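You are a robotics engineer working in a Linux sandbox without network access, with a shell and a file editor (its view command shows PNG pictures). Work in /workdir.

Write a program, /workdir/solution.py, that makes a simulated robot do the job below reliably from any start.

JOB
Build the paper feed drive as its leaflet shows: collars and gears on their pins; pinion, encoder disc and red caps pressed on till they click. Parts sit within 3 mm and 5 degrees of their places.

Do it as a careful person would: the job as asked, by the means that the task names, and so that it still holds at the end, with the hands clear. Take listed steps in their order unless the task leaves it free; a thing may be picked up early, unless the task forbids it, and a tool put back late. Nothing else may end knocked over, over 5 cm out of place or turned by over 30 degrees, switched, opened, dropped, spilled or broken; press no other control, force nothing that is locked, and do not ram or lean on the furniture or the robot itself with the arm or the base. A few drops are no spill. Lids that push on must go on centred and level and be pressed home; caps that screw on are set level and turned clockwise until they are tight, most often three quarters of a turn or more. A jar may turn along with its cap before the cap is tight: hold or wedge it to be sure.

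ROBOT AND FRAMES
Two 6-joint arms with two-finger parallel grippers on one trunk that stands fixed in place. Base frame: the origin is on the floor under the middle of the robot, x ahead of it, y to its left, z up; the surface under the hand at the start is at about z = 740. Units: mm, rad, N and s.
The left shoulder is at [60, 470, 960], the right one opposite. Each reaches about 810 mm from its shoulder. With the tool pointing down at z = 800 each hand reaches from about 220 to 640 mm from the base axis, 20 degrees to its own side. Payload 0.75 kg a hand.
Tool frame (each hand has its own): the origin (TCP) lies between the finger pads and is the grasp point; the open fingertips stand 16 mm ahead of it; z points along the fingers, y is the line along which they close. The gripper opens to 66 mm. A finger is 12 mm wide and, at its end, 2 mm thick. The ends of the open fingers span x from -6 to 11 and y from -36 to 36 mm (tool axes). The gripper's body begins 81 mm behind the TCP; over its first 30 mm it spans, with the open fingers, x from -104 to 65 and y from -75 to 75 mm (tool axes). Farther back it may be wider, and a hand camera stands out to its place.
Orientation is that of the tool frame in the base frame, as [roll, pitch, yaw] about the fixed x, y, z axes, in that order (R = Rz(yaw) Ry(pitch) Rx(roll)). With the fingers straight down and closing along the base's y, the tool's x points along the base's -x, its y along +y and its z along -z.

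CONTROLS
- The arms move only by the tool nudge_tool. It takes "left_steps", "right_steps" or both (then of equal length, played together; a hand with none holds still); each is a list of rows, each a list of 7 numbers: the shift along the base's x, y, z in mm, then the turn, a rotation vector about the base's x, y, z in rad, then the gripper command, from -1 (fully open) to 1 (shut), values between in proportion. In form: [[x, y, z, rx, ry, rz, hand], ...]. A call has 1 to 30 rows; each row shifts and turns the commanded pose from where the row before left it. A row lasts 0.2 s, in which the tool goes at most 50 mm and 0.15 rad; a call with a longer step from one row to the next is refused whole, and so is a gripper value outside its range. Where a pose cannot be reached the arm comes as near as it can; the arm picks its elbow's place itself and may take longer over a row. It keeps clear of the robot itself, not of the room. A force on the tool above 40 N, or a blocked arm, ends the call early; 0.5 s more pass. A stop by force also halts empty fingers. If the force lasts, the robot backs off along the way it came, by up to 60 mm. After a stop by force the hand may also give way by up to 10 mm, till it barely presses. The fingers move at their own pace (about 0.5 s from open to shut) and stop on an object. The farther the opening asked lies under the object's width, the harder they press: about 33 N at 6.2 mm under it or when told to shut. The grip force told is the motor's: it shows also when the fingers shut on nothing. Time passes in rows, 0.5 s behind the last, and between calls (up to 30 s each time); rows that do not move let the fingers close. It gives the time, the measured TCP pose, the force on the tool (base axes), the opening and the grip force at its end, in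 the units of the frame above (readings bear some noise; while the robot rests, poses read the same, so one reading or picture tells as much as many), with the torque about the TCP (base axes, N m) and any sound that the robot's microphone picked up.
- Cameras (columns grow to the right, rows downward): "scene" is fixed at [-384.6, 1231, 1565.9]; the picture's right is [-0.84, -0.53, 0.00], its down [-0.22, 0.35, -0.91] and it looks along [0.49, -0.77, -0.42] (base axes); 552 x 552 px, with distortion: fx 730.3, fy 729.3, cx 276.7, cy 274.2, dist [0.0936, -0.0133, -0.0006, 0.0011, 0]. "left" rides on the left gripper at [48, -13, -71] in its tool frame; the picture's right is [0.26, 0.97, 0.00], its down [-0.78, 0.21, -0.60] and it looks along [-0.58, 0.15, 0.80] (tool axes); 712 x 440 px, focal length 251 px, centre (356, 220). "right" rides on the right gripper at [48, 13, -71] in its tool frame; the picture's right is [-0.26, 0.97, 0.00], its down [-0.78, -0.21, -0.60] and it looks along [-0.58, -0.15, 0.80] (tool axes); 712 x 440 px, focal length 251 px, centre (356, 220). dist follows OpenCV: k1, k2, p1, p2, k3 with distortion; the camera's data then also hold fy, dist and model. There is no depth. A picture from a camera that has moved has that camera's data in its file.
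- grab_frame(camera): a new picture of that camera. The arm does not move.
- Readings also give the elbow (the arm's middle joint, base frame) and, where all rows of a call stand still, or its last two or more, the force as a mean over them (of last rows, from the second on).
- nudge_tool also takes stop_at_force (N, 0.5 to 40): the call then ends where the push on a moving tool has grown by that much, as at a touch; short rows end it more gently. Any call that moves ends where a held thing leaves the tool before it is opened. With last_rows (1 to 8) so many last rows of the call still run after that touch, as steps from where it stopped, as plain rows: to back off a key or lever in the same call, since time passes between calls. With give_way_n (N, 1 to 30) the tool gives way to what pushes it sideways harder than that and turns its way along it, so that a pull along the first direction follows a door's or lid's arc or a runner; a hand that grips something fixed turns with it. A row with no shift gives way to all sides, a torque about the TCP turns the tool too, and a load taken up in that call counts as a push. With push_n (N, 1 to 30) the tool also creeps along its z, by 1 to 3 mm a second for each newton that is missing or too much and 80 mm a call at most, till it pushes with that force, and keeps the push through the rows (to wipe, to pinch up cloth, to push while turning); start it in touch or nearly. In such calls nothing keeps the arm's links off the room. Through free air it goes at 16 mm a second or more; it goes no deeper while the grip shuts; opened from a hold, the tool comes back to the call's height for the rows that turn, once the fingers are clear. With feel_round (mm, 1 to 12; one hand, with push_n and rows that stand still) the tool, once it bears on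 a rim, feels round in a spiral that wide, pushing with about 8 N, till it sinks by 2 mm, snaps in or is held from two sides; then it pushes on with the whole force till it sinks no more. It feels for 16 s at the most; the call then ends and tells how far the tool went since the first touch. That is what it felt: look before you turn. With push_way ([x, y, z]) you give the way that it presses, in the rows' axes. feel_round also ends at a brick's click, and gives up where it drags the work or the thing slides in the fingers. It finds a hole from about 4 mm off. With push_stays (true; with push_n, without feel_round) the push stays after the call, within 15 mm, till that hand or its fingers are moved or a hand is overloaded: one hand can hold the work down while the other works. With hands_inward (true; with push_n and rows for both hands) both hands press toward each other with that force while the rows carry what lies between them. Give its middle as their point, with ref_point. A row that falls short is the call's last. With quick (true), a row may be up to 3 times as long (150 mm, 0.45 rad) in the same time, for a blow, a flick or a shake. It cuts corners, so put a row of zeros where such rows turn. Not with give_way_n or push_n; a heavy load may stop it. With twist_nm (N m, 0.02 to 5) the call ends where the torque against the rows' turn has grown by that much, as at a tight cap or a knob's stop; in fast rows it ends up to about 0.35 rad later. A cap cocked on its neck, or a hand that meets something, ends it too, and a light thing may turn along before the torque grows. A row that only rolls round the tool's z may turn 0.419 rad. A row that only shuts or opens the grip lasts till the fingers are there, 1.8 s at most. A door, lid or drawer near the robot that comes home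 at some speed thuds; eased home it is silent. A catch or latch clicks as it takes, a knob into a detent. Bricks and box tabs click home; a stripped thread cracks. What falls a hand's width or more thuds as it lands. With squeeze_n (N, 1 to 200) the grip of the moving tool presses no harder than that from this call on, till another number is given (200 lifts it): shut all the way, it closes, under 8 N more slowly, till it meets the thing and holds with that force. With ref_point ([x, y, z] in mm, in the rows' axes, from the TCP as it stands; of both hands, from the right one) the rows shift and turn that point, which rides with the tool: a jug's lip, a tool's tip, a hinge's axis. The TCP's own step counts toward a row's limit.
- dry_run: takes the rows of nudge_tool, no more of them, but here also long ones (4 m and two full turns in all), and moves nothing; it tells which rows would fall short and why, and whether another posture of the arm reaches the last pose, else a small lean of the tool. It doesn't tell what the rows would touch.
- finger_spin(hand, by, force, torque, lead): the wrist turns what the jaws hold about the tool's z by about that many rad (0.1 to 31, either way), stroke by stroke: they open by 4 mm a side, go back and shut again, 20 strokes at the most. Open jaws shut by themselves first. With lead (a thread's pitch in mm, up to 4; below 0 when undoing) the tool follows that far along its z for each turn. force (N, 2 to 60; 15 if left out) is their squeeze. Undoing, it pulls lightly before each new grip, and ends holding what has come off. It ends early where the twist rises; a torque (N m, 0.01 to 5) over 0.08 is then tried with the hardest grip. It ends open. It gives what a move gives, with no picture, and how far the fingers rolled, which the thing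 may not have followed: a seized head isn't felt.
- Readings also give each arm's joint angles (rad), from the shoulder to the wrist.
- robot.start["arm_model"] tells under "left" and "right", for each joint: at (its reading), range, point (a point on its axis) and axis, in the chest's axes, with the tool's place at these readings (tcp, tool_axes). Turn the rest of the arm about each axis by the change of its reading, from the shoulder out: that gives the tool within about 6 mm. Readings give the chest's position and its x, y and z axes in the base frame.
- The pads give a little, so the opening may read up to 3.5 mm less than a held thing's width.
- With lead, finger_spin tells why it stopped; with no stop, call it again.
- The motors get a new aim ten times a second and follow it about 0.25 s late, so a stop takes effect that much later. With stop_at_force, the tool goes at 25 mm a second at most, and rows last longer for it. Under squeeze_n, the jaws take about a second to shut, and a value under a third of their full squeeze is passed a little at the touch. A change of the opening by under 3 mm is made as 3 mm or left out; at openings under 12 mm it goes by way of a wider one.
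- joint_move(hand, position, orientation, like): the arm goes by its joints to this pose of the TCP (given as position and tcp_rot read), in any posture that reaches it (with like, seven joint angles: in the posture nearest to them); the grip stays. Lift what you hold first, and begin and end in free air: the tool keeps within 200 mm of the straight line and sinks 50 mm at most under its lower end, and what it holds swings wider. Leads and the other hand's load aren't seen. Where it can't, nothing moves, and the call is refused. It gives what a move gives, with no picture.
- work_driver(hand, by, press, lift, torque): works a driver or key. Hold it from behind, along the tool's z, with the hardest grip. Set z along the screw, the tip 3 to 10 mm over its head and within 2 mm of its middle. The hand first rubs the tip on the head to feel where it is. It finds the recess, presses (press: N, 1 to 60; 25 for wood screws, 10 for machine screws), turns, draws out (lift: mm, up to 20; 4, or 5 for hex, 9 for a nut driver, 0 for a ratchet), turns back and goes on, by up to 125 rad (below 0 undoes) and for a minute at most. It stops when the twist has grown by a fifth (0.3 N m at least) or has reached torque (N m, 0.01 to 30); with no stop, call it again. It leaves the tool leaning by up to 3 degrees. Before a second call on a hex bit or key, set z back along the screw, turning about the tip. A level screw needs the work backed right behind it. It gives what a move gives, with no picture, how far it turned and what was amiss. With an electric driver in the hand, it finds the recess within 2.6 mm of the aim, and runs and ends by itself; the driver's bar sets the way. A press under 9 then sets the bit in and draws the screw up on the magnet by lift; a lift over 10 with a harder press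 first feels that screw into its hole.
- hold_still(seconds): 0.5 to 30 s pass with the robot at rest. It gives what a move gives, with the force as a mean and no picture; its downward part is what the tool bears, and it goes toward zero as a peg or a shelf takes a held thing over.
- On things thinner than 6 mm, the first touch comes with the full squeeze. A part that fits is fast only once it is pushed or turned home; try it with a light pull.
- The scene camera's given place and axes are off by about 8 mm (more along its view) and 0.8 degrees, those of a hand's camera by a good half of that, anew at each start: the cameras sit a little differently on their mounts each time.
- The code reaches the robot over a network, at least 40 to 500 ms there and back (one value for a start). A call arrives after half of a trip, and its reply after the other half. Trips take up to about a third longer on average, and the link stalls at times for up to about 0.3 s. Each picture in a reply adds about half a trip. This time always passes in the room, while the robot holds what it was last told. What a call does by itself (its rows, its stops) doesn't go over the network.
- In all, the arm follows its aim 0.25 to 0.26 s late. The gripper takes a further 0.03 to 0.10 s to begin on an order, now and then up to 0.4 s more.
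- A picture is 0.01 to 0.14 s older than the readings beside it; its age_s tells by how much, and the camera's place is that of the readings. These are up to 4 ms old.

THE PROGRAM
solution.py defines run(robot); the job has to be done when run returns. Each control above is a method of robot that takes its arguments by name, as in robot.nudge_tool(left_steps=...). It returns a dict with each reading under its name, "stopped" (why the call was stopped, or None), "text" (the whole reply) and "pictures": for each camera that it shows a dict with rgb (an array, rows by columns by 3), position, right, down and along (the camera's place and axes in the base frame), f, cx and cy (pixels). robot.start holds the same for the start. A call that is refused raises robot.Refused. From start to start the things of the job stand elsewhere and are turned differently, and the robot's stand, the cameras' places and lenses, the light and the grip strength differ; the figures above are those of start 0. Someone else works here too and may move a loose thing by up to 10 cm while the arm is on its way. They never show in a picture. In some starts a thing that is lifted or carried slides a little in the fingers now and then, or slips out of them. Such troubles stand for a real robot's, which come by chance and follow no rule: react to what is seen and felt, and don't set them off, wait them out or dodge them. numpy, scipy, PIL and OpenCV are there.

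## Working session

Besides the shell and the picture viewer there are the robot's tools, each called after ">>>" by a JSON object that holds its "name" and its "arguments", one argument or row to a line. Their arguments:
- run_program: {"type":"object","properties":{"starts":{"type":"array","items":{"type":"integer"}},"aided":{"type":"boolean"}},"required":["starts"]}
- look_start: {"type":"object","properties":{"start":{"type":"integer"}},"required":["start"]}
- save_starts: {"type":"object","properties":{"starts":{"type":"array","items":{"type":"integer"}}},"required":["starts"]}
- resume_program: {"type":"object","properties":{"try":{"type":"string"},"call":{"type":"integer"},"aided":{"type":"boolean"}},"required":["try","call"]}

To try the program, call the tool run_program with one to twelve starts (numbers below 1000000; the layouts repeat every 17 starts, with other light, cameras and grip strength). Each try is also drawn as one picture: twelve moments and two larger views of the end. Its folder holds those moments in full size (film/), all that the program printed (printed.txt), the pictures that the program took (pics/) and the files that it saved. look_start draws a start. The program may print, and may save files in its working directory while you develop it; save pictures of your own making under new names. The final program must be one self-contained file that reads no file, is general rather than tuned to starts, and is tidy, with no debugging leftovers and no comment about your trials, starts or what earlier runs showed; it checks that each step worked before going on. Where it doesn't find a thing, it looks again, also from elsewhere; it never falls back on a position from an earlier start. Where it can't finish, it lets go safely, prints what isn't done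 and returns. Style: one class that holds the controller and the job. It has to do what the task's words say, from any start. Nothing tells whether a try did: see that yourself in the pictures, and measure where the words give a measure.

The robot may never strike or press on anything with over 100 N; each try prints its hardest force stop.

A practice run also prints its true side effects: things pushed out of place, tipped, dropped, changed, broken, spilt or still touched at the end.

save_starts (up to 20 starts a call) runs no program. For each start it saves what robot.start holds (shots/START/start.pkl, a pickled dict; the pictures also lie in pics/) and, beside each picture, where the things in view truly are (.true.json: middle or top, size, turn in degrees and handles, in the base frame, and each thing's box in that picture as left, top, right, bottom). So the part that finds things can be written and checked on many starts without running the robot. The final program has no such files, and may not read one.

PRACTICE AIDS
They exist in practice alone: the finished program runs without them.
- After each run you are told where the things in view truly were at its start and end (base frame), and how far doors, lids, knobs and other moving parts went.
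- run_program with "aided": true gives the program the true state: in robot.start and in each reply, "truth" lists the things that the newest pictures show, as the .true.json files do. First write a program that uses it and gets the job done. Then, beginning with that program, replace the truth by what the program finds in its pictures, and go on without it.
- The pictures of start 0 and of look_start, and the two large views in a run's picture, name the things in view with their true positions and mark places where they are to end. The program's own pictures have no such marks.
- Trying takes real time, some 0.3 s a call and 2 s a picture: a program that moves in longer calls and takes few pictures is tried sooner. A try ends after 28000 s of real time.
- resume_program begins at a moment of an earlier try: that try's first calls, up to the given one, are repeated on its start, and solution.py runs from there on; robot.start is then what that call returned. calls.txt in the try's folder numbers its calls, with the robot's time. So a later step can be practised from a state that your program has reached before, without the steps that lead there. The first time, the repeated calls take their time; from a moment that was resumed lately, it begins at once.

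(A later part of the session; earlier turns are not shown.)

View /workdir/tmp/a.png

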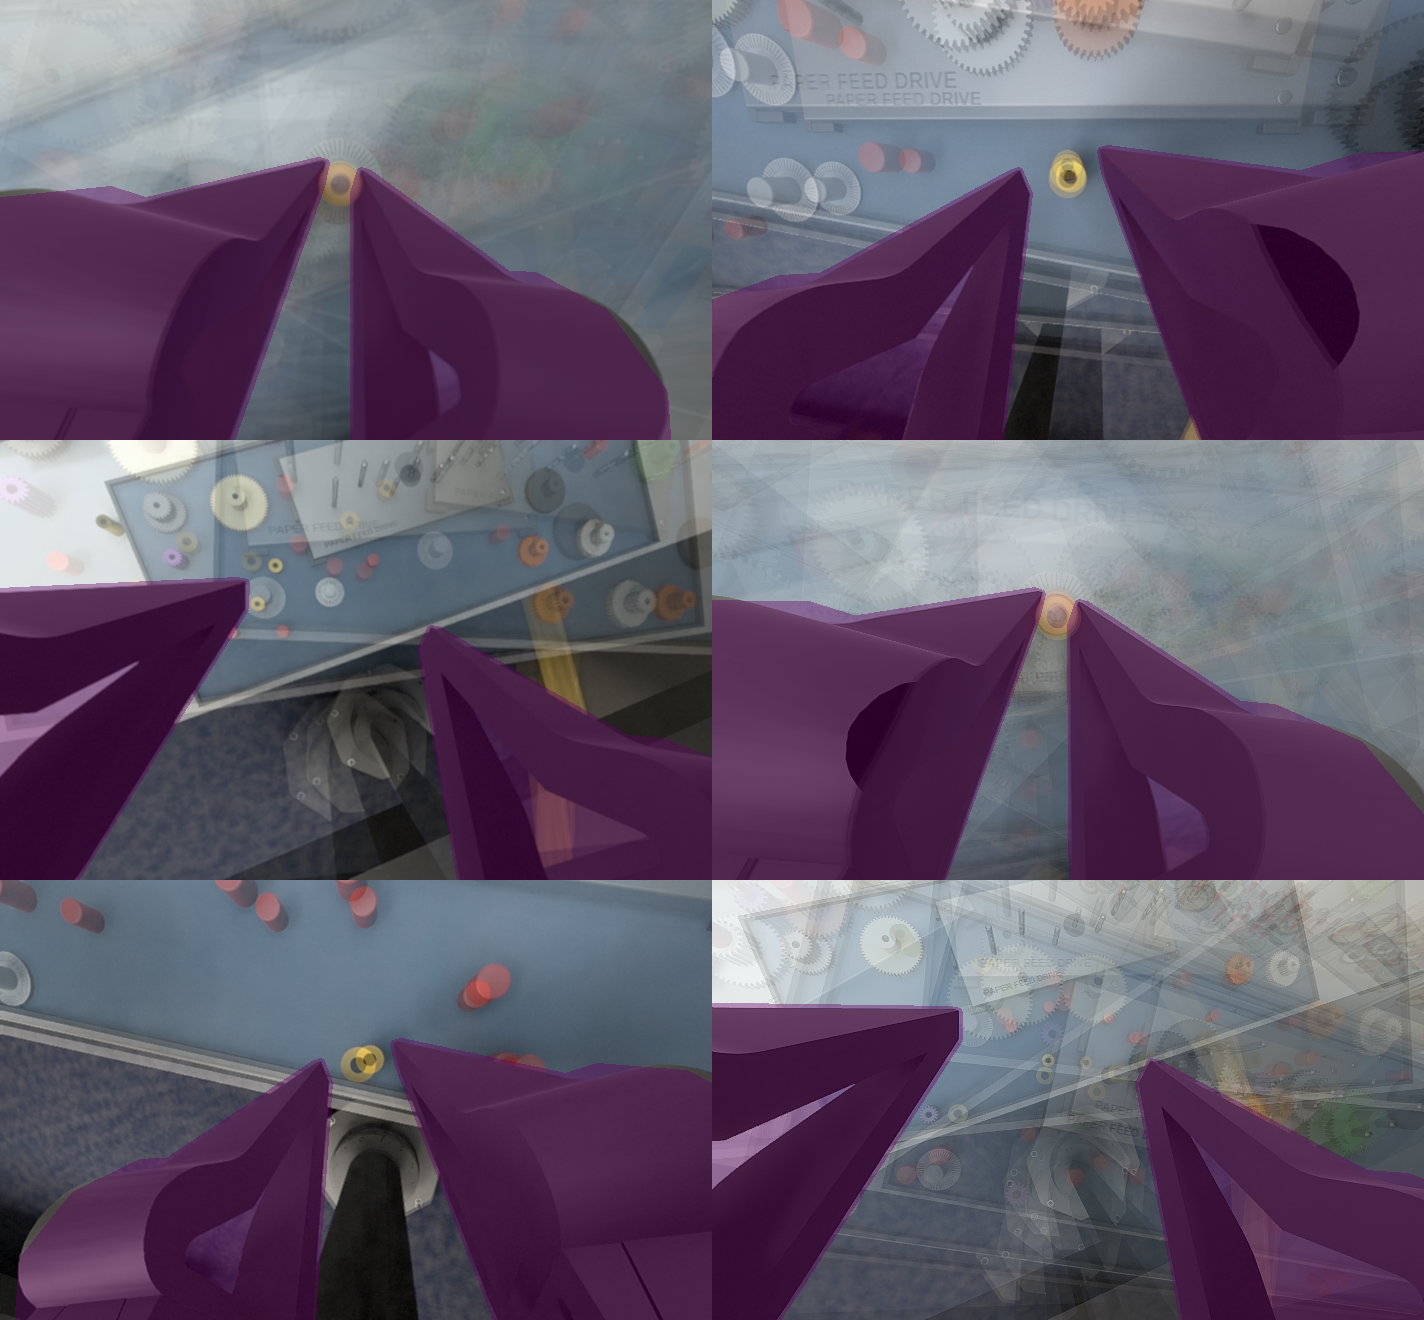

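```bash
cd /workdir && ls && wc -l core.py parts.py main.py exp.py && cat core.py
```

```text
__pycache__
core.py
dbg.py
exp.py
lib.py
main.py
old
parts.py
pics
runs
shots
solution.py
start0
tmp
  359 core.py
  285 parts.py
  597 main.py
   58 exp.py
 1299 total
from functools import lru_cache
from types import SimpleNamespace as Record

import cv2
import numpy as np
from scipy.spatial import ConvexHull
from scipy.spatial.transform import Rotation

UP = np.array([0.0, 0.0, 1.0])
SIDE = {"left": 1, "right": -1}


# ---------------------------------------------------------------- geometry

def unit(v):
    return v / np.maximum(np.linalg.norm(v, axis=-1, keepdims=True), 1e-9)


def turn(vector):
    return Rotation.from_rotvec(vector).as_matrix()


def turn_vector(matrix):
    return Rotation.from_matrix(matrix).as_rotvec()


def frame(axes=None, origin=(0, 0, 0)):
    T = np.eye(4)
    if axes is not None:
        T[:3, :3] = axes
    T[:3, 3] = origin
    return T


def inv(T):
    return frame(T[:3, :3].T, -T[:3, :3].T @ T[:3, 3])


def carry(T, points):
    return np.asarray(points) @ T[:3, :3].T + T[:3, 3]


def shifted(step, pivot):
    """The motion that turns by step[3:] about the pivot and then shifts by step[:3]."""
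    R = turn(step[3:])
    return frame(R, pivot - R @ pivot + step[:3])


def step_of(T, pivot):
    return np.r_[carry(T, pivot) - pivot, turn_vector(T[:3, :3])]


# ---------------------------------------------------------------- outlines
# An outline is an array with one row for each sample: the point, the tangent, the way out of the
# body, and the change of colour that is expected on the way out (zeros: any change).

ANY, BRIGHTER, BLUER = (0, 0, 0), (1, 0, 0), (0, 1, 0)


def samples(points, tangents, outward, change, toothed=False):
    columns = [np.broadcast_to(np.asarray(a, float), points.shape) for a in (points, tangents, outward, change)]
    return np.hstack(columns + [np.full((len(points), 1), float(toothed))])


def line(start, end, outward, count, change=ANY):
    start, end = np.asarray(start, float), np.asarray(end, float)
    along = (np.arange(count)[:, None] + 0.5) / count
    return samples(start + along * (end - start), unit(end - start), outward, change)


def circle(centre, radius, count, change=ANY, toothed=False):
    angle = np.arange(count) * 2 * np.pi / count
    out = np.c_[np.cos(angle), np.sin(angle), 0 * angle]
    return samples(np.asarray(centre) + radius * out, np.cross(UP, out), out, change, toothed)


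def flanks(cylinder, eye, count, change=ANY):
    """The two straight edges of an upright cylinder (x, y, radius, foot, top) as the eye sees it."""
    x, y, radius, foot, top = cylinder
    distance = np.hypot(eye[0] - x, eye[1] - y)
    spread = np.arccos(min(radius / max(distance, 1e-6), 1.0))
    edges = []
    for angle in np.arctan2(eye[1] - y, eye[0] - x) + np.array([-spread, spread]):
        out = np.array([np.cos(angle), np.sin(angle), 0.0])
        edges.append(line([x, y, foot] + radius * out, [x, y, top] + radius * out, out, count, change))
    return np.vstack(edges)


def hidden(points, eye, cylinders):
    """Which of the points lie behind upright cylinders (x, y, radius, foot, top)."""
    if not len(cylinders):
        return np.zeros(len(points), bool)
    x, y, radius, foot, top = np.asarray(cylinders, float).T
    ray = (eye - points)[:, None, :]
    dx, dy = points[:, :1] - x, points[:, 1:2] - y
    flat = ray[..., 0] ** 2 + ray[..., 1] ** 2 + 1e-9
    nearest = -(dx * ray[..., 0] + dy * ray[..., 1]) / flat
    inside = nearest ** 2 - (dx ** 2 + dy ** 2 - radius ** 2) / flat
    half = np.sqrt(np.maximum(inside, 0))
    ends = (np.array([foot, top])[:, None] - points[:, 2:]) / (ray[..., 2] + 1e-9)
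    enter = np.maximum(np.maximum(nearest - half, ends.min(axis=0)), 0)
    leave = np.minimum(nearest + half, ends.max(axis=0))
    return ((inside > 0) & (leave > enter + 1e-4)).any(axis=1)


# ---------------------------------------------------------------- pictures

def make_view(picture):
    rgb = picture["rgb"].astype(np.float32)
    return Record(rgb=rgb, soft=cv2.GaussianBlur(rgb, (0, 0), 0.6), f=picture["f"],
                  centre=np.array([picture["cx"], picture["cy"]]) - 0.5,
                  free=np.ones(rgb.shape[:2], np.uint8), pose=None)


def pixels(view, points):
    """Where points, given in the camera's frame, fall in the picture."""
    return view.f * points[..., :2] / np.maximum(points[..., 2:], 1.0) + view.centre


def read(image, uv):
    uv = np.asarray(uv, np.float32)
    flat = uv.reshape(-1, uv.shape[-2], 2)
    values = cv2.remap(image, flat[..., 0], flat[..., 1], cv2.INTER_LINEAR, borderMode=cv2.BORDER_REPLICATE)
    return values.reshape(uv.shape[:-1] + image.shape[2:])


def in_sight(view, uv, border=3):
    size = np.array(view.free.shape[::-1])
    cell = np.clip(np.rint(uv).astype(int), 0, size - 1)
    return ((uv > border) & (uv < size - 1 - border)).all(axis=-1) & (view.free[cell[..., 1], cell[..., 0]] > 0)


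def tone(rgb):
    """Brightness, blueness and greenness, on scales that do not depend on the exposure."""
    r, g, b = np.moveaxis(np.log(rgb + 12.0), -1, 0)
    return np.stack([(r + g + b) / 3, b - r, g - (r + b) / 2], axis=-1)


def edge_profiles(view, outline, pose, pivot, reach):
    """Scans the picture across each sample of an outline that has this pose in the camera's frame."""
    points = carry(pose, outline[:, :3])
    uv = pixels(view, points)
    tangent = pixels(view, points + 0.1 * outline[:, 3:6] @ pose[:3, :3].T) - uv
    keep = in_sight(view, uv) & (points[:, 2] > 20) & (np.linalg.norm(tangent, axis=1) * points[:, 2] > 2.5)
    if keep.sum() < 4:
        return None
    outline, points, uv, tangent = outline[keep], points[keep], uv[keep], tangent[keep]
    normal = unit(tangent)[:, ::-1] * [1, -1]
    out = pixels(view, points + 0.1 * outline[:, 6:9] @ pose[:3, :3].T) - uv
    normal *= np.where((out * normal).sum(axis=1) < 0, -1, 1)[:, None]
    slope = np.c_[normal, -(normal * points[:, :2]).sum(axis=1) / points[:, 2]] * view.f / points[:, 2:]
    slope = slope @ pose[:3, :3]
    offsets = np.arange(-reach - 1.5, reach + 1.51, 0.5)
    scan = uv[:, None] + offsets[:, None] * normal[:, None]
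    toothed = outline[:, 12] > 0
    tangent = np.where(toothed[:, None], 10.5 * tangent, 1.2 * unit(tangent))
    colour = sum(read(view.soft, scan + k * tangent[:, None]) for k in (-1, 0, 1)) / 3
    if toothed.any():
        across = 7.5 * out[toothed, None]
        colour[toothed] = sum(read(view.soft, scan[toothed] + k * tangent[toothed, None] + j * across)
                              for k in (-1, 0, 1) for j in (-1, 0, 1)) / 9
    steepness = np.linalg.norm(colour[:, 4:-2] - colour[:, 2:-4], axis=2)
    shade = tone(colour)
    change = (shade[:, 6:] - shade[:, :-6]) * [1, 1.5, 1.5]
    wanted = outline[:, None, 9:12]
    contrast = np.where(wanted.any(axis=2), np.maximum((change * wanted).sum(axis=2), 0),
                        np.linalg.norm(change, axis=2))
    strength = contrast ** 2 / (contrast ** 2 + np.where(toothed, 0.08, 0.15)[:, None] ** 2) * in_sight(view, scan[:, 3:-3], 0)
    return Record(offsets=offsets[3:-3], steepness=steepness, strength=strength, uv=uv, normal=normal,
                  index=np.flatnonzero(keep), slope=np.c_[slope, np.cross(outline[:, :3] - pivot, slope)])


def nearest_edges(scan, reach):
    """The offset in pixels and the weight of the likeliest edge on each scan line."""
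    s, rows = scan.steepness, np.arange(len(scan.uv))
    peak = (s[:, 1:-1] >= s[:, :-2]) & (s[:, 1:-1] > s[:, 2:])
    merit = peak * scan.strength[:, 1:-1] * np.sqrt(s[:, 1:-1]) * np.exp(-(scan.offsets[1:-1] / reach) ** 2)
    best = merit.argmax(axis=1) + 1
    before, at, after = s[rows, best - 1], s[rows, best], s[rows, best + 1]
    fraction = np.clip((after - before) / np.maximum(2 * (2 * at - before - after), 1e-6), -0.5, 0.5)
    return scan.offsets[best] + 0.5 * fraction, scan.strength[rows, best] * (merit.max(axis=1) > 0)


def search_step(scan, doubt, random):
    """The step, within the given covariance, that lays most samples on edges; by sampling ever closer."""
    mean, root, firmness = np.zeros(6), np.linalg.cholesky(doubt), np.linalg.inv(doubt)
    rows = np.arange(len(scan.uv))
    for blur in (6.0, 4.0, 3.0, 2.0, 1.5, 1.0):
        strength = cv2.GaussianBlur(scan.strength.astype(np.float32), (0, 1), blur)
        steps = mean + random.standard_normal((1500, 6)) @ root.T
        cell = np.rint((steps @ scan.slope.T - scan.offsets[0]) * 2).astype(int)
        score = strength[rows, np.clip(cell, 0, len(scan.offsets) - 1)].mean(axis=1)
        score -= 0.002 * ((steps @ firmness) * steps).sum(axis=1)
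        best = steps[np.argsort(-score)[:40]]
        mean = best[:10].mean(axis=0)
        root = np.linalg.cholesky(np.cov(best.T) * 1.3 + 0.001 * doubt)
    return best[0]


def align(view, shape, pose, pivot, doubt, search=0, start=None, noise=1.0):
    """Fits a rigid shape to the picture's edges.

    shape(eye) gives its outline; pose is where it is expected in the camera's frame, and doubt the
    covariance of its shift and turn from there, in its own axes and about the pivot.
    """
    if np.ndim(doubt) == 1: doubt = np.diag(np.maximum(np.asarray(doubt, float), 1e-5) ** 2)
    pivot, firmness = np.asarray(pivot, float), np.linalg.inv(doubt)
    fit = Record(pose=pose if start is None else start, support=0.0, count=0, information=np.zeros((6, 6)))
    if search:
        scan = edge_profiles(view, shape(inv(fit.pose)[:3, 3]), fit.pose, pivot, search)
        if scan is not None:
            fit.pose = fit.pose @ shifted(search_step(scan, doubt, np.random.default_rng(0)), pivot)
    for reach in (4.0, 3.0, 2.0, 2.0):
        scan = edge_profiles(view, shape(inv(fit.pose)[:3, 3]), fit.pose, pivot, reach + 1)
        if scan is None:
            return Record(pose=pose, support=0.0, count=0, information=np.zeros((6, 6)))
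        offset, strength = nearest_edges(scan, reach)
        moved, step = step_of(inv(pose) @ fit.pose, pivot), np.zeros(6)
        for scale in np.linspace(reach, reach / 4, 5):
            weight = strength / (1 + ((offset - scan.slope @ step) / scale) ** 2) ** 2 / noise ** 2
            fit.information = scan.slope.T @ (weight[:, None] * scan.slope)
            step = np.linalg.solve(fit.information + firmness, scan.slope.T @ (weight * offset) - firmness @ moved)
        fit.pose = fit.pose @ shifted(step, pivot)
        fit.agree = strength * (np.abs(offset - scan.slope @ step) < 1.0)
        fit.support, fit.count, fit.scan, fit.offset = float(fit.agree.mean()), len(offset), scan, offset
    return fit


# ---------------------------------------------------------------- the hand

def camera_mount(hand):
    """The nominal place of a hand's camera in its tool frame."""
    side = SIDE[hand]
    along = unit(np.array([-0.5765, 0.1525 * side, 0.8027]))
    right = np.array([0.2563 * side, 0.9666, 0.0])
    right = unit(right - along * (right @ along))
    return frame(np.c_[right, np.cross(along, right), along], [48, -13 * side, -71.5])


def finger_outline(opening):
    edges = []
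    for side in (-1, 1):
        mirror, half = np.array([1, side, 1]), np.array([0, opening / 2, 0])
        for start, end, out, count in (((9.0, 0, 12.9), (1.0, 0, 12.9), (0, -1, 0), 10),
                                       ((-0.5, 0.2, 10.8), (-20.2, 5.65, -43.7), (0, -1, 0), 26),
                                       ((10.1, 3.4, 11.2), (17.3, 17.6, -23.0), (1, 0, 0.3), 21)):
            edges.append(line((start + half) * mirror, (end + half) * mirror, out * mirror, count, BRIGHTER))
    return np.vstack(edges)


FINGER_HULLS = (
    [(9.8, 0, 13), (0.2, 0, 13), (9.8, 2.7, 13), (0.2, 2.7, 13), (20.5, 24, -38), (24.6, 3.5, -45.5),
     (-26, 7.3, -60), (-20, 26, -40)],
    [(20.5, 24, -38), (25, 3.5, -45.5), (24, 25, -44), (27, 3.5, -51), (27, 25, -51), (26, 3.5, -58),
     (26, 25, -58), (-26, 7.3, -60), (-26, 26, -60), (5, 7.3, -76), (5, 26, -76)])


def mask_fingers(view, mount, opening, margin=3):
    for side in (-1, 1):
        for hull in FINGER_HULLS:
            corners = (np.array(hull) + [0, opening / 2, 0]) * [1, side, 1]
            uv = cv2.convexHull(np.rint(pixels(view, carry(inv(mount), corners))).astype(np.int32))
            cv2.fillConvexPoly(view.free, uv, 0)
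            cv2.polylines(view.free, [uv], True, 0, 2 * margin)


def behind_fingers(points, eye, opening):
    """Which points, given like the eye in the tool frame, the fingers hide from it."""
    blocked = np.zeros(len(points), bool)
    for finger in hand_solids(round(opening + 1.5))[:2]:
        planes = finger.equations
        start, rate = points @ planes[:, :3].T + planes[:, 3] - 0.4, (eye - points) @ planes[:, :3].T + 1e-9
        blocked |= (np.where(rate < 0, -start / rate, 0).max(axis=1, initial=0)
                    < np.where(rate > 0, -start / rate, 1).min(axis=1, initial=1))
    return blocked


def box(xs, ys, zs):
    return np.array([(x, y, z) for x in xs for y in ys for z in zs], float)


@lru_cache(maxsize=64)
def hand_solids(opening):
    """The fingers, the gripper's body and its bracket as convex hulls in the tool frame."""
    finger = np.vstack(FINGER_HULLS) + [0, opening / 2, 0]
    return [ConvexHull(corners) for corners in (finger, finger * [1, -1, 1], box((-32, 65), (-70, 70), (-130, -78)),
                                                box((-106, -32), (-26, 26), (-128, -93)))]


# ---------------------------------------------------------------- the arm

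UPPER_ARM, FOREARM, HAND_LENGTH = np.array([60.0, 0.0, 300.0]), 300.0, 199.7
WRIST_TO_TOOL = np.array([[0.0, 0.0, 1.0], [0.0, 1.0, 0.0], [-1.0, 0.0, 0.0]])
LOWEST_JOINTS = np.array([-2.0, -1.5, 0.45, -2.0, 0.2, -3.0])
HIGHEST_JOINTS = np.array([2.0, 1.19, 2.75, 2.0, 2.1, 3.0])
EASY_MARGINS = np.array([0.3, 0.12, 0.35, 0.6, 0.35, 0.1])
STIFFNESS = np.array([43.0, 265.0, 227.0, 78.0, 37.0, 10.4]) * 1000
SLACK = np.array([2.4, 4.8, 6.8, 2.4, 3.1, 2.8]) / 1000
CREEP = np.array([1.0, 1.5, 2.0, 2.5, 3.0, 3.0]) / 1000
JITTER = np.array([0.6, 0.6, 0.6, 0.0023, 0.0023, 0.0023])


def about(axis, angle):
    c, s, i, j = np.cos(angle), np.sin(angle), (axis + 1) % 3, (axis + 2) % 3
    R = np.eye(3)
    R[i, i], R[i, j], R[j, i], R[j, j] = c, -s, s, c
    return R


def shoulder(hand):
    return np.array([60.0, 470.0 * SIDE[hand], 960.0])


def forward(hand, q):
    """The tool's pose at these joint angles, and how it shifts and turns with each of them."""
    side, root = SIDE[hand], shoulder(hand)
    waist = about(2, -side * q[0])
    elbow = root + waist @ about(1, q[1]) @ UPPER_ARM
    forearm = waist @ about(1, q[1] + q[2] - np.pi / 2)
    wrist = elbow + FOREARM * forearm[:, 0]
    bent = forearm @ about(0, -side * q[3]) @ about(1, q[4])
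    tip = wrist + HAND_LENGTH * bent[:, 0]
    axes = np.array([-side * UP, waist[:, 1], waist[:, 1], -side * forearm[:, 0], bent[:, 1], -side * bent[:, 0]])
    levers = tip - np.array([root, root, elbow, wrist, wrist, wrist])
    return frame(bent @ about(0, -side * q[5]) @ WRIST_TO_TOOL, tip), np.vstack([np.cross(axes, levers).T, axes.T])


def inverse(hand, pose):
    """The joint angles, elbow up, that give this tool pose; the arm is straight if it is too far."""
    side, upper = SIDE[hand], np.linalg.norm(UPPER_ARM)
    wrist = pose[:3, 3] - HAND_LENGTH * pose[:3, 2] - shoulder(hand)
    bend = np.arccos(np.clip((wrist @ wrist - upper ** 2 - FOREARM ** 2) / (2 * upper * FOREARM), -1, 1))
    rise = (np.arctan2(wrist[2], np.hypot(wrist[0], wrist[1]))
            + np.arctan2(FOREARM * np.sin(bend), upper + FOREARM * np.cos(bend)))
    crank, heading = np.arctan2(UPPER_ARM[0], UPPER_ARM[2]), np.arctan2(wrist[1], wrist[0])
    M = (about(2, heading) @ about(1, bend - rise)).T @ pose[:3, :3] @ WRIST_TO_TOOL.T
    return np.array([-side * heading, np.pi / 2 - rise - crank, bend + crank, -side * np.arctan2(M[1, 0], -M[2, 0]),
                     np.arccos(np.clip(M[0, 0], -1, 1)), -side * np.arctan2(M[0, 1], M[0, 2])])


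def tool_axes(heading, lean):
    """Fingers down and leaning toward the heading, with the camera on top and the jaws level."""
    return about(2, heading) @ about(1, -lean) @ np.diag([1.0, -1.0, -1.0])


def sag_and_slack(hand, q):
    """How far each joint's aim has to lie off for the arm's weight, and how far for its friction."""
    pose, slope = forward(hand, q)
    weight = 0.65 * (slope[2] + np.cross(slope[3:].T, pose[:3, :3] @ [-19, 0, -98])[:, 2])
    weight[1] -= 1.34 * (about(1, q[1]) @ UPPER_ARM)[0]
    weight[1:3] -= 0.51 * FOREARM * np.sin(q[1] + q[2])
    sag = 9.81 * weight / STIFFNESS
    return sag * [0, 0.7, 0.45, 0.8, 0.5, 0], SLACK + np.abs(sag) * [0, 0.35, 0, 0, 0, 0]


def strain(q):
    """Zero for a comfortable posture, one at the limit of a joint, and rising beyond."""
    room = np.minimum(q - LOWEST_JOINTS, HIGHEST_JOINTS - q)
    return float((np.maximum(1 - room / EASY_MARGINS, 0) ** 2).max())
```

```bash
cd /workdir && cat parts.py
```

```text
from core import *

# ---------------------------------------------------------------- the kit
# The board frame has its origin on the mat under the middle of the plate, x away from the robot.

MAT_LEVEL, TABLE_TOP, RIM_TOP, PLATE_TOP = 746.0, -6.0, 4.0, 9.7
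PLATE_HALF, MAT, RIM_WIDTH = (54.2, 124.4), (-165.1, 79.8, -316.0, 297.0), 3.5
WORK_AREA, STAND_FRONT, STAND_TOP = (-178, 130, -430, 430), 200.0, 835.0
PIN_RADIUS, BORE_RADIUS, MOTOR_RADIUS = 2.9, 3.2, 12.4
PINS = {"cream": (-7.24, 84.64, 44.5), "black": (5.52, 49.33, 35.5), "white": (-12.75, 17.72, 26.5),
        "motor": (0.07, -10.05, 26.5), "orange": (-11.14, -34.03, 26.5), "grey": (3.11, -58.74, 35.5),
        "green": (-9.36, -93.07, 44.5)}
# A part is a stack of tiers (radius, top, toothed); a bored one is open at both ends, the others only below.
# The fingertips take it at the height "grip"; "shade" is the brightness of a plain part beside the mat's.
KINDS = {
    "cream gear": Record(tiers=[(28, 8, True), (9, 18, False)], grip=8.3, bored=True, colour="yellow"),
    "green gear": Record(tiers=[(24, 8, True), (9, 18, False)], grip=8.3, bored=True, colour="green"),
    "black gear": Record(tiers=[(26, 8, True), (9, 18, True)], grip=8.3, bored=True, colour="plain", shade=-0.5),
    "white gear": Record(tiers=[(22, 8, True), (10, 18, True)], grip=8.3, bored=True, colour="plain", shade=0.75),
    "grey gear": Record(tiers=[(20, 8, True), (12, 18, True)], grip=8.3, bored=True, colour="plain", shade=0.13),
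    "orange gear": Record(tiers=[(18, 8, True), (8, 18, True)], grip=8.3, bored=True, colour="orange"),
    "motor pinion": Record(tiers=[(8, 18, True)], grip=7.0, bored=True, colour="purple"),
    "tall collar": Record(tiers=[(7.1, 18, False)], grip=7.0, bored=True, colour="yellow"),
    "short collar": Record(tiers=[(7.1, 9, False)], grip=3.0, bored=True, colour="yellow"),
    "retaining cap": Record(tiers=[(6.25, 12, False)], grip=4.2, bored=False, colour="red"),
    "encoder disc": Record(tiers=[(16.1, 2, False), (6.8, 14, False)], grip=5.0, bored=False, colour="plain", shade=0.65),
}
HUES = {"green": (45, 110), "yellow": (135, 175), "orange": (171, 198), "red": (196, 235), "purple": (255, 322)}
PRESS_FITS = ("motor pinion", "retaining cap", "encoder disc")
# The leaflet's steps: the part, its pin, and how high over the plate it sits.
LEAFLET = [("motor pinion", "motor", 0), ("orange gear", "orange", 0), ("white gear", "white", 0),
           ("short collar", "black", 0), ("short collar", "grey", 0),
           ("tall collar", "green", 0), ("tall collar", "cream", 0),
           ("grey gear", "grey", 9), ("black gear", "black", 9), ("green gear", "green", 18), ("cream gear", "cream", 18),
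           ("retaining cap", "orange", 19), ("retaining cap", "white", 19), ("retaining cap", "black", 28),
           ("retaining cap", "grey", 28), ("retaining cap", "green", 37), ("retaining cap", "cream", 37),
           ("encoder disc", "motor", 18)]


def facing(outline, eye):
    return (unit(eye - outline[:, :3]) * outline[:, 6:9]).sum(axis=1)


def cylinders_of(kind, place, shrink=0.0):
    feet = [0] + [tier[1] for tier in KINDS[kind].tiers]
    return [(place[0], place[1], radius - shrink, place[2] + foot, place[2] + top - shrink)
            for (radius, top, _), foot in zip(KINDS[kind].tiers, feet)]


def height_of(kind):
    return KINDS[kind].tiers[-1][1]


def part_outline(kind, eye, place=np.zeros(3)):
    spec, edges = KINDS[kind], []
    for (x, y, radius, foot, top), (_, _, toothed) in zip(cylinders_of(kind, place), spec.tiers):
        for z, in_front in ((top, eye[2] > top), (foot, eye[2] < foot)):
            rim = circle([x, y, z], radius - 0.1 * toothed, int(16 + 2 * radius), ANY, toothed)
            turned = facing(rim, eye)
            edges.append(rim[turned < (0.03 if toothed else 2)] if in_front else rim[turned > 0.11])
        if top - foot > 4 and turned.max() > (0.85 if toothed else 0.2):
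            edges.append(flanks((x, y, radius + 0.6 * toothed, foot, top), eye, 5))
    edges = np.vstack(edges)
    edges = edges[~hidden(edges[:, :3], eye, cylinders_of(kind, place + UP * 0.2, 0.5))]
    near, far = place + UP * height_of(kind), place
    if eye[2] < far[2]:
        near, far = far, near
    elif eye[2] < near[2] or not spec.bored:
        return edges
    mouth = circle(far, BORE_RADIUS, 24)
    through = mouth[:, :3] + (eye - mouth[:, :3]) * (near[2] - far[2]) / (eye[2] - far[2])
    return np.vstack([edges, circle(near, BORE_RADIUS, 32),
                      mouth[np.linalg.norm(through - near, axis=1) < (BORE_RADIUS - 1) * spec.bored]])


def board_outline(eye, fitted, blockers=()):
    (hx, hy), z, (x0, x1, y0, y1), edges = PLATE_HALF, PLATE_TOP, MAT, []
    for s in (-1, 1):
        edges += [line([s * hx, a, z], [s * hx, b, z], [s, 0, 0], 30, BLUER) for a, b in ((22 - hy, -16), (16, hy - 22))]
        edges += [line([a, s * hy, z], [b, s * hy, z], [0, s, 0], 8, BLUER) for a, b in ((22 - hx, -14), (14, hx - 22))]
    plate = np.vstack(edges)
    rim = np.vstack([line([x0, y0, 0], [x0, y1, 0], [1, 0, 0], 100, BLUER), line([x1, y0, 0], [x1, y1, 0], [-1, 0, 0], 100, BLUER),
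                     line([x0, y0, 0], [x1, y0, 0], [0, 1, 0], 50, BLUER), line([x0, y1, 0], [x1, y1, 0], [0, -1, 0], 50, BLUER)])
    rim[facing(rim, eye) < 0, 2] = RIM_TOP
    edges = [plate[facing(plate, eye) < 0], rim, circle([*PINS["motor"][:2], z], MOTOR_RADIUS, 30, BRIGHTER)]
    solids = list(blockers)
    for x, y, height in PINS.values():
        top, foot = circle([x, y, z + height - 0.7], PIN_RADIUS, 14), circle([x, y, z], PIN_RADIUS, 14)
        edges += [flanks((x, y, PIN_RADIUS, z + 1, z + height - 1.5), eye, 10), top[facing(top, eye) < 0.25],
                  foot[facing(foot, eye) > 0.15]]
        solids.append((x, y, PIN_RADIUS - 0.2, z, z + height - 0.9))
    for part in fitted:
        edges.append(part_outline(part.kind, eye, part.pose[:3, 3]))
        solids += cylinders_of(part.kind, part.pose[:3, 3], 0.3)
    edges = np.vstack(edges)
    return edges[~hidden(edges[:, :3], eye, solids)]


def within(points, x0, x1, y0, y1, margin=0.0):
    x, y = points[..., 0], points[..., 1]
    return (x > x0 - margin) & (x < x1 + margin) & (y > y0 - margin) & (y < y1 + margin)


def on_plate(points, margin=0.0):
    return within(points, -PLATE_HALF[0], PLATE_HALF[0], -PLATE_HALF[1], PLATE_HALF[1], margin)


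def border(x0, x1, y0, y1, z):
    corners = np.array([(x0, y0, z), (x1, y0, z), (x1, y1, z), (x0, y1, z)])
    return np.vstack([np.linspace(a, b, int(np.linalg.norm(b - a) / 3)) for a, b in zip(corners, np.roll(corners, 1, 0))])


def ground_grid(x0, x1, y0, y1, spacing, z=0.0):
    x, y = np.meshgrid(np.arange(x0, x1 + 1e-6, spacing), np.arange(y0, y1 + 1e-6, spacing), indexing="ij")
    return np.stack([x, y, np.full(x.shape, z)], axis=-1)


@lru_cache(maxsize=1)
def furniture():
    """Points on all that is fixed: rim, plate, pins and the leaflet behind them."""
    (hx, hy), (x0, x1, y0, y1), w = PLATE_HALF, MAT, RIM_WIDTH
    leaflet = ground_grid(0, 230, -165, 165, 15)[..., ::-1].reshape(-1, 3)
    leaflet[:, 0] = x1 + 8 + 0.2 * leaflet[:, 2]
    return np.vstack([border(*MAT, RIM_TOP), border(x0 - w, x1 + w, y0 - w, y1 + w, RIM_TOP), leaflet,
                      border(-hx - 6, hx + 6, -hy - 6, hy + 6, PLATE_TOP),
                      *(circle([x, y, PLATE_TOP + z], PIN_RADIUS, 8)[:, :3]
                        for x, y, height in PINS.values() for z in np.arange(height + 1, 0, -7))])


def find_mat(view, camera):
    """The rough pose of the board in the base frame: where a blue mat with a grey plate fits the picture best."""
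    spacing, (x0, x1, y0, y1) = 4.0, MAT
    ground = ground_grid(STAND_FRONT, 900, -800, 800, spacing, MAT_LEVEL)
    seen = carry(inv(camera), ground)
    uv = pixels(view, seen)
    shade = tone(read(cv2.GaussianBlur(view.rgb, (0, 0), 2), uv))
    valid = in_sight(view, uv) & (seen[..., 2] > 50)
    bright = valid & (shade[..., 0] >= np.median(shade[valid][:, 0]))
    blue = np.clip((shade[..., 1] - np.percentile(shade[bright][:, 1], 30) - 0.25) / 0.1, -1, 1)
    evidence = (blue * valid * np.where(blue < 0, 0.5, 1)).astype(np.float32)
    patch, best = ground_grid(-240, 240, -400, 400, spacing), (0.0, None)
    for yaw in np.arange(-0.36, 0.37, 0.03):
        points = patch @ about(2, yaw)
        template = 2.0 * (within(points, *MAT) & ~on_plate(points)) - within(points, x0 + 20, x1, y0, y1, 30)
        score = cv2.filter2D(evidence, -1, template.astype(np.float32), borderType=cv2.BORDER_CONSTANT)
        if score.max() > best[0]:
            best = score.max(), frame(about(2, yaw), ground[np.unravel_index(score.argmax(), score.shape)])
    return best[1]


# ---------------------------------------------------------------- finding parts

def floor_at(point):
    return PLATE_TOP if on_plate(point) else 0.0 if within(point, *MAT) else TABLE_TOP


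def middle_of(part):
    return carry(part.pose, UP * height_of(part.kind) / 2)


def upright(part):
    return part.pose[2, 2] > 0.95


@lru_cache(maxsize=None)
def skins(kind, margin=0.0):
    """For each tier of a part, points on rings round it."""
    return [np.vstack([circle(UP * z, radius + margin, 24)[:, :3] for z in np.linspace(foot - margin, top + margin, 3)])
            for _, _, radius, foot, top in cylinders_of(kind, np.zeros(3))]


def cover(view, solids):
    """The pixels that convex solids, each given by its points in the board frame, take up in the picture."""
    mask = np.zeros_like(view.free)
    for solid in solids:
        points = carry(view.pose, solid)
        if points[:, 2].max() > 20:
            points[:, 2] = np.maximum(points[:, 2], 20)
            cv2.fillConvexPoly(mask, cv2.convexHull(np.rint(pixels(view, points) * 8).astype(np.int32)), 1, 8, 3)
    return mask > 0


def silhouette(view, part, margin=0.0):
    return cover(view, [carry(part.pose, skin) for skin in skins(part.kind, margin)])


def ground_under(view, uv, z):
    """Where the rays through these pixels meet a level of the board frame."""
    camera = inv(view.pose)
    rays = np.concatenate([(uv - view.centre) / view.f, np.ones(uv.shape[:-1] + (1,))], axis=-1) @ camera[:3, :3].T
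    return camera[:3, 3] + rays * (z - camera[2, 3]) / np.minimum(rays[..., 2:], -0.05)


def sort_colours(view, white):
    """Notes, for each colour of the kit, the pixels that have it and the pixels where it would stand out."""
    shade = tone(view.soft) - white
    depth, hue = np.hypot(shade[..., 1], shade[..., 2]), np.degrees(np.arctan2(shade[..., 2], shade[..., 1])) % 360
    (hx, hy), (x0, x1, y0, y1), free = PLATE_HALF, MAT, view.free > 0
    ground = ground_under(view, np.moveaxis(np.indices(free.shape)[::-1], 0, -1), 0.0)
    fixed = [box((-hx - 8, hx + 8), (-hy - 8, hy + 8), (0, PLATE_TOP))]
    fixed += [box((x - 4, x + 4), (y - 4, y + 4), (0, PLATE_TOP + height + 1)) for x, y, height in PINS.values()]
    view.shade = shade[..., 0]
    view.colours = {name: ((depth > 0.17) & (hue > low) & (hue < high), free) for name, (low, high) in HUES.items()}
    view.colours["plain"] = (depth < 0.18, free & within(ground, *MAT, -3) & ~cover(view, fixed))


def mat_tone(view):
    """The colour of the mat in this picture, or None if too little of it shows."""
    points = ground_grid(*MAT, 6).reshape(-1, 3)
    points = carry(view.pose, points[~on_plate(points, 10)])
    uv = pixels(view, points)
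    uv = uv[in_sight(view, uv) & (points[:, 2] > 30)]
    if len(uv) < 100:
        return None
    shade = tone(read(view.soft, uv))
    return np.median(shade[shade[:, 1] > np.percentile(shade[:, 1], 85) - 0.15], axis=0)


def match(view, part, blocked=False):
    """How much of a part's place is in sight, how much of that and of the space round it has its colour."""
    has, tells = view.colours[KINDS[part.kind].colour]
    tells, whole = tells & ~np.asarray(blocked), silhouette(view, part)
    inside, around = whole & tells, silhouette(view, part, 3.5) & ~silhouette(view, part, 1.2) & tells
    points = carry(view.pose @ part.pose, np.vstack(skins(part.kind)))
    framed = (points[:, 2] > 30) & (np.abs(pixels(view, points) - view.centre) < view.centre).all(axis=1)
    shade = 0.0
    if hasattr(KINDS[part.kind], "shade") and inside.any() and around.any():
        shade = np.percentile(view.shade[inside], 70) - np.percentile(view.shade[around], 70) - KINDS[part.kind].shade
    return Record(seen=framed.mean() * inside.sum() / (whole.sum() + 1), fill=(inside & has).sum() / (inside.sum() + 1),
                  spill=(around & has).sum() / (around.sum() + 1), off_shade=np.clip(abs(shade) - 0.25, 0, 0.6))


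def fit_part(view, kind, pose, reach=3.0):
    """Fits a part that rests near this pose to the picture; it may shift, and turn if it lies on its side."""
    pivot, axes = UP * height_of(kind) / 2, np.kron(np.eye(2), pose[:3, :3])
    doubt = axes.T @ np.diag(np.array([reach, reach, 0.2, 1e-3, 1e-3, 1e-3 if abs(pose[2, 2]) > 0.95 else 0.3]) ** 2) @ axes
    span = view.f * 2.5 * reach / carry(view.pose @ pose, pivot)[2]
    fit = align(view, lambda eye: part_outline(kind, eye), view.pose @ pose, pivot, doubt, search=int(np.clip(span, 6, 25)))
    part = Record(kind=kind, pose=inv(view.pose) @ fit.pose, fit=fit, sure=False)
    part.match = match(view, part)
    part.score = (fit.support + part.match.fill - 1.5 * part.match.spill - 0.4 * part.match.off_shade) / 2
    return part


def resting_poses(kind, ground):
    """The ways in which a part may rest with its middle on a ray; ground(z) is the ray's point at a level."""
    radius, half = KINDS[kind].tiers[0][0], height_of(kind) / 2
    floor = floor_at(ground(half))
    if len(KINDS[kind].tiers) > 1:
        return [frame(None, ground(floor + 6) - UP * 6)]
    lying = [about(2, yaw) @ about(1, np.pi / 2) for yaw in np.arange(4) * np.pi / 4]
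    return [frame(None, ground(floor + half) - UP * half)] + [
        frame(axes, ground(floor + radius - 0.3) - axes[:, 2] * half) for axes in lying]


def new_parts(view, explained):
    """The parts that show in the picture outside the explained pixels; "sure" unless another reading fits as well."""
    eye, found = inv(view.pose)[:3, 3], []
    for colour, (has, tells) in view.colours.items():
        blobs = cv2.morphologyEx((has & tells & ~explained).astype(np.uint8), cv2.MORPH_OPEN, np.ones((3, 3), np.uint8))
        _, _, boxes, centres = cv2.connectedComponentsWithStats(blobs)
        for area, centre in zip(boxes[1:, 4], centres[1:]):
            spot, fits = ground_under(view, centre, 6.0), []
            if area < 40 or unit(eye - spot)[2] < 0.6 or not within(spot, *WORK_AREA) or within(spot, MAT[1], 999, -170, 170):
                continue
            for kind in (kind for kind in KINDS if KINDS[kind].colour == colour):
                for pose in resting_poses(kind, lambda z: ground_under(view, centre, z)):
                    if 0.45 < area / (silhouette(view, Record(kind=kind, pose=pose)).sum() + 1) < 1.6:
                        fits.append(fit_part(view, kind, pose))
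                        fits[-1].score += 0.03 * upright(fits[-1])
            best = max(fits, key=lambda part: part.score, default=None)
            if best is not None and best.score > 0.66 and best.match.seen > 0.7:
                best.rival = max((p.score for p in fits if (p.kind, upright(p)) != (best.kind, upright(best))), default=0)
                best.sure = best.score > max(0.72, best.rival + 0.07) and best.match.seen > 0.88
                found.append(best)
    return found


def fit_held(view, load, mount, opening, doubt):
    """Fits a part that sits between the fingers to the picture."""
    def shape(eye):
        edges = part_outline(load.kind, eye)
        return edges[~behind_fingers(carry(load.pose, edges[:, :3]), mount[:3, 3], opening)]
    whole = Record(**{**vars(view), "free": np.ones_like(view.free)})
    return align(whole, shape, inv(mount) @ load.pose, UP * (KINDS[load.kind].grip + 4), [*doubt, 1e-4], search=10, noise=1.5)
```

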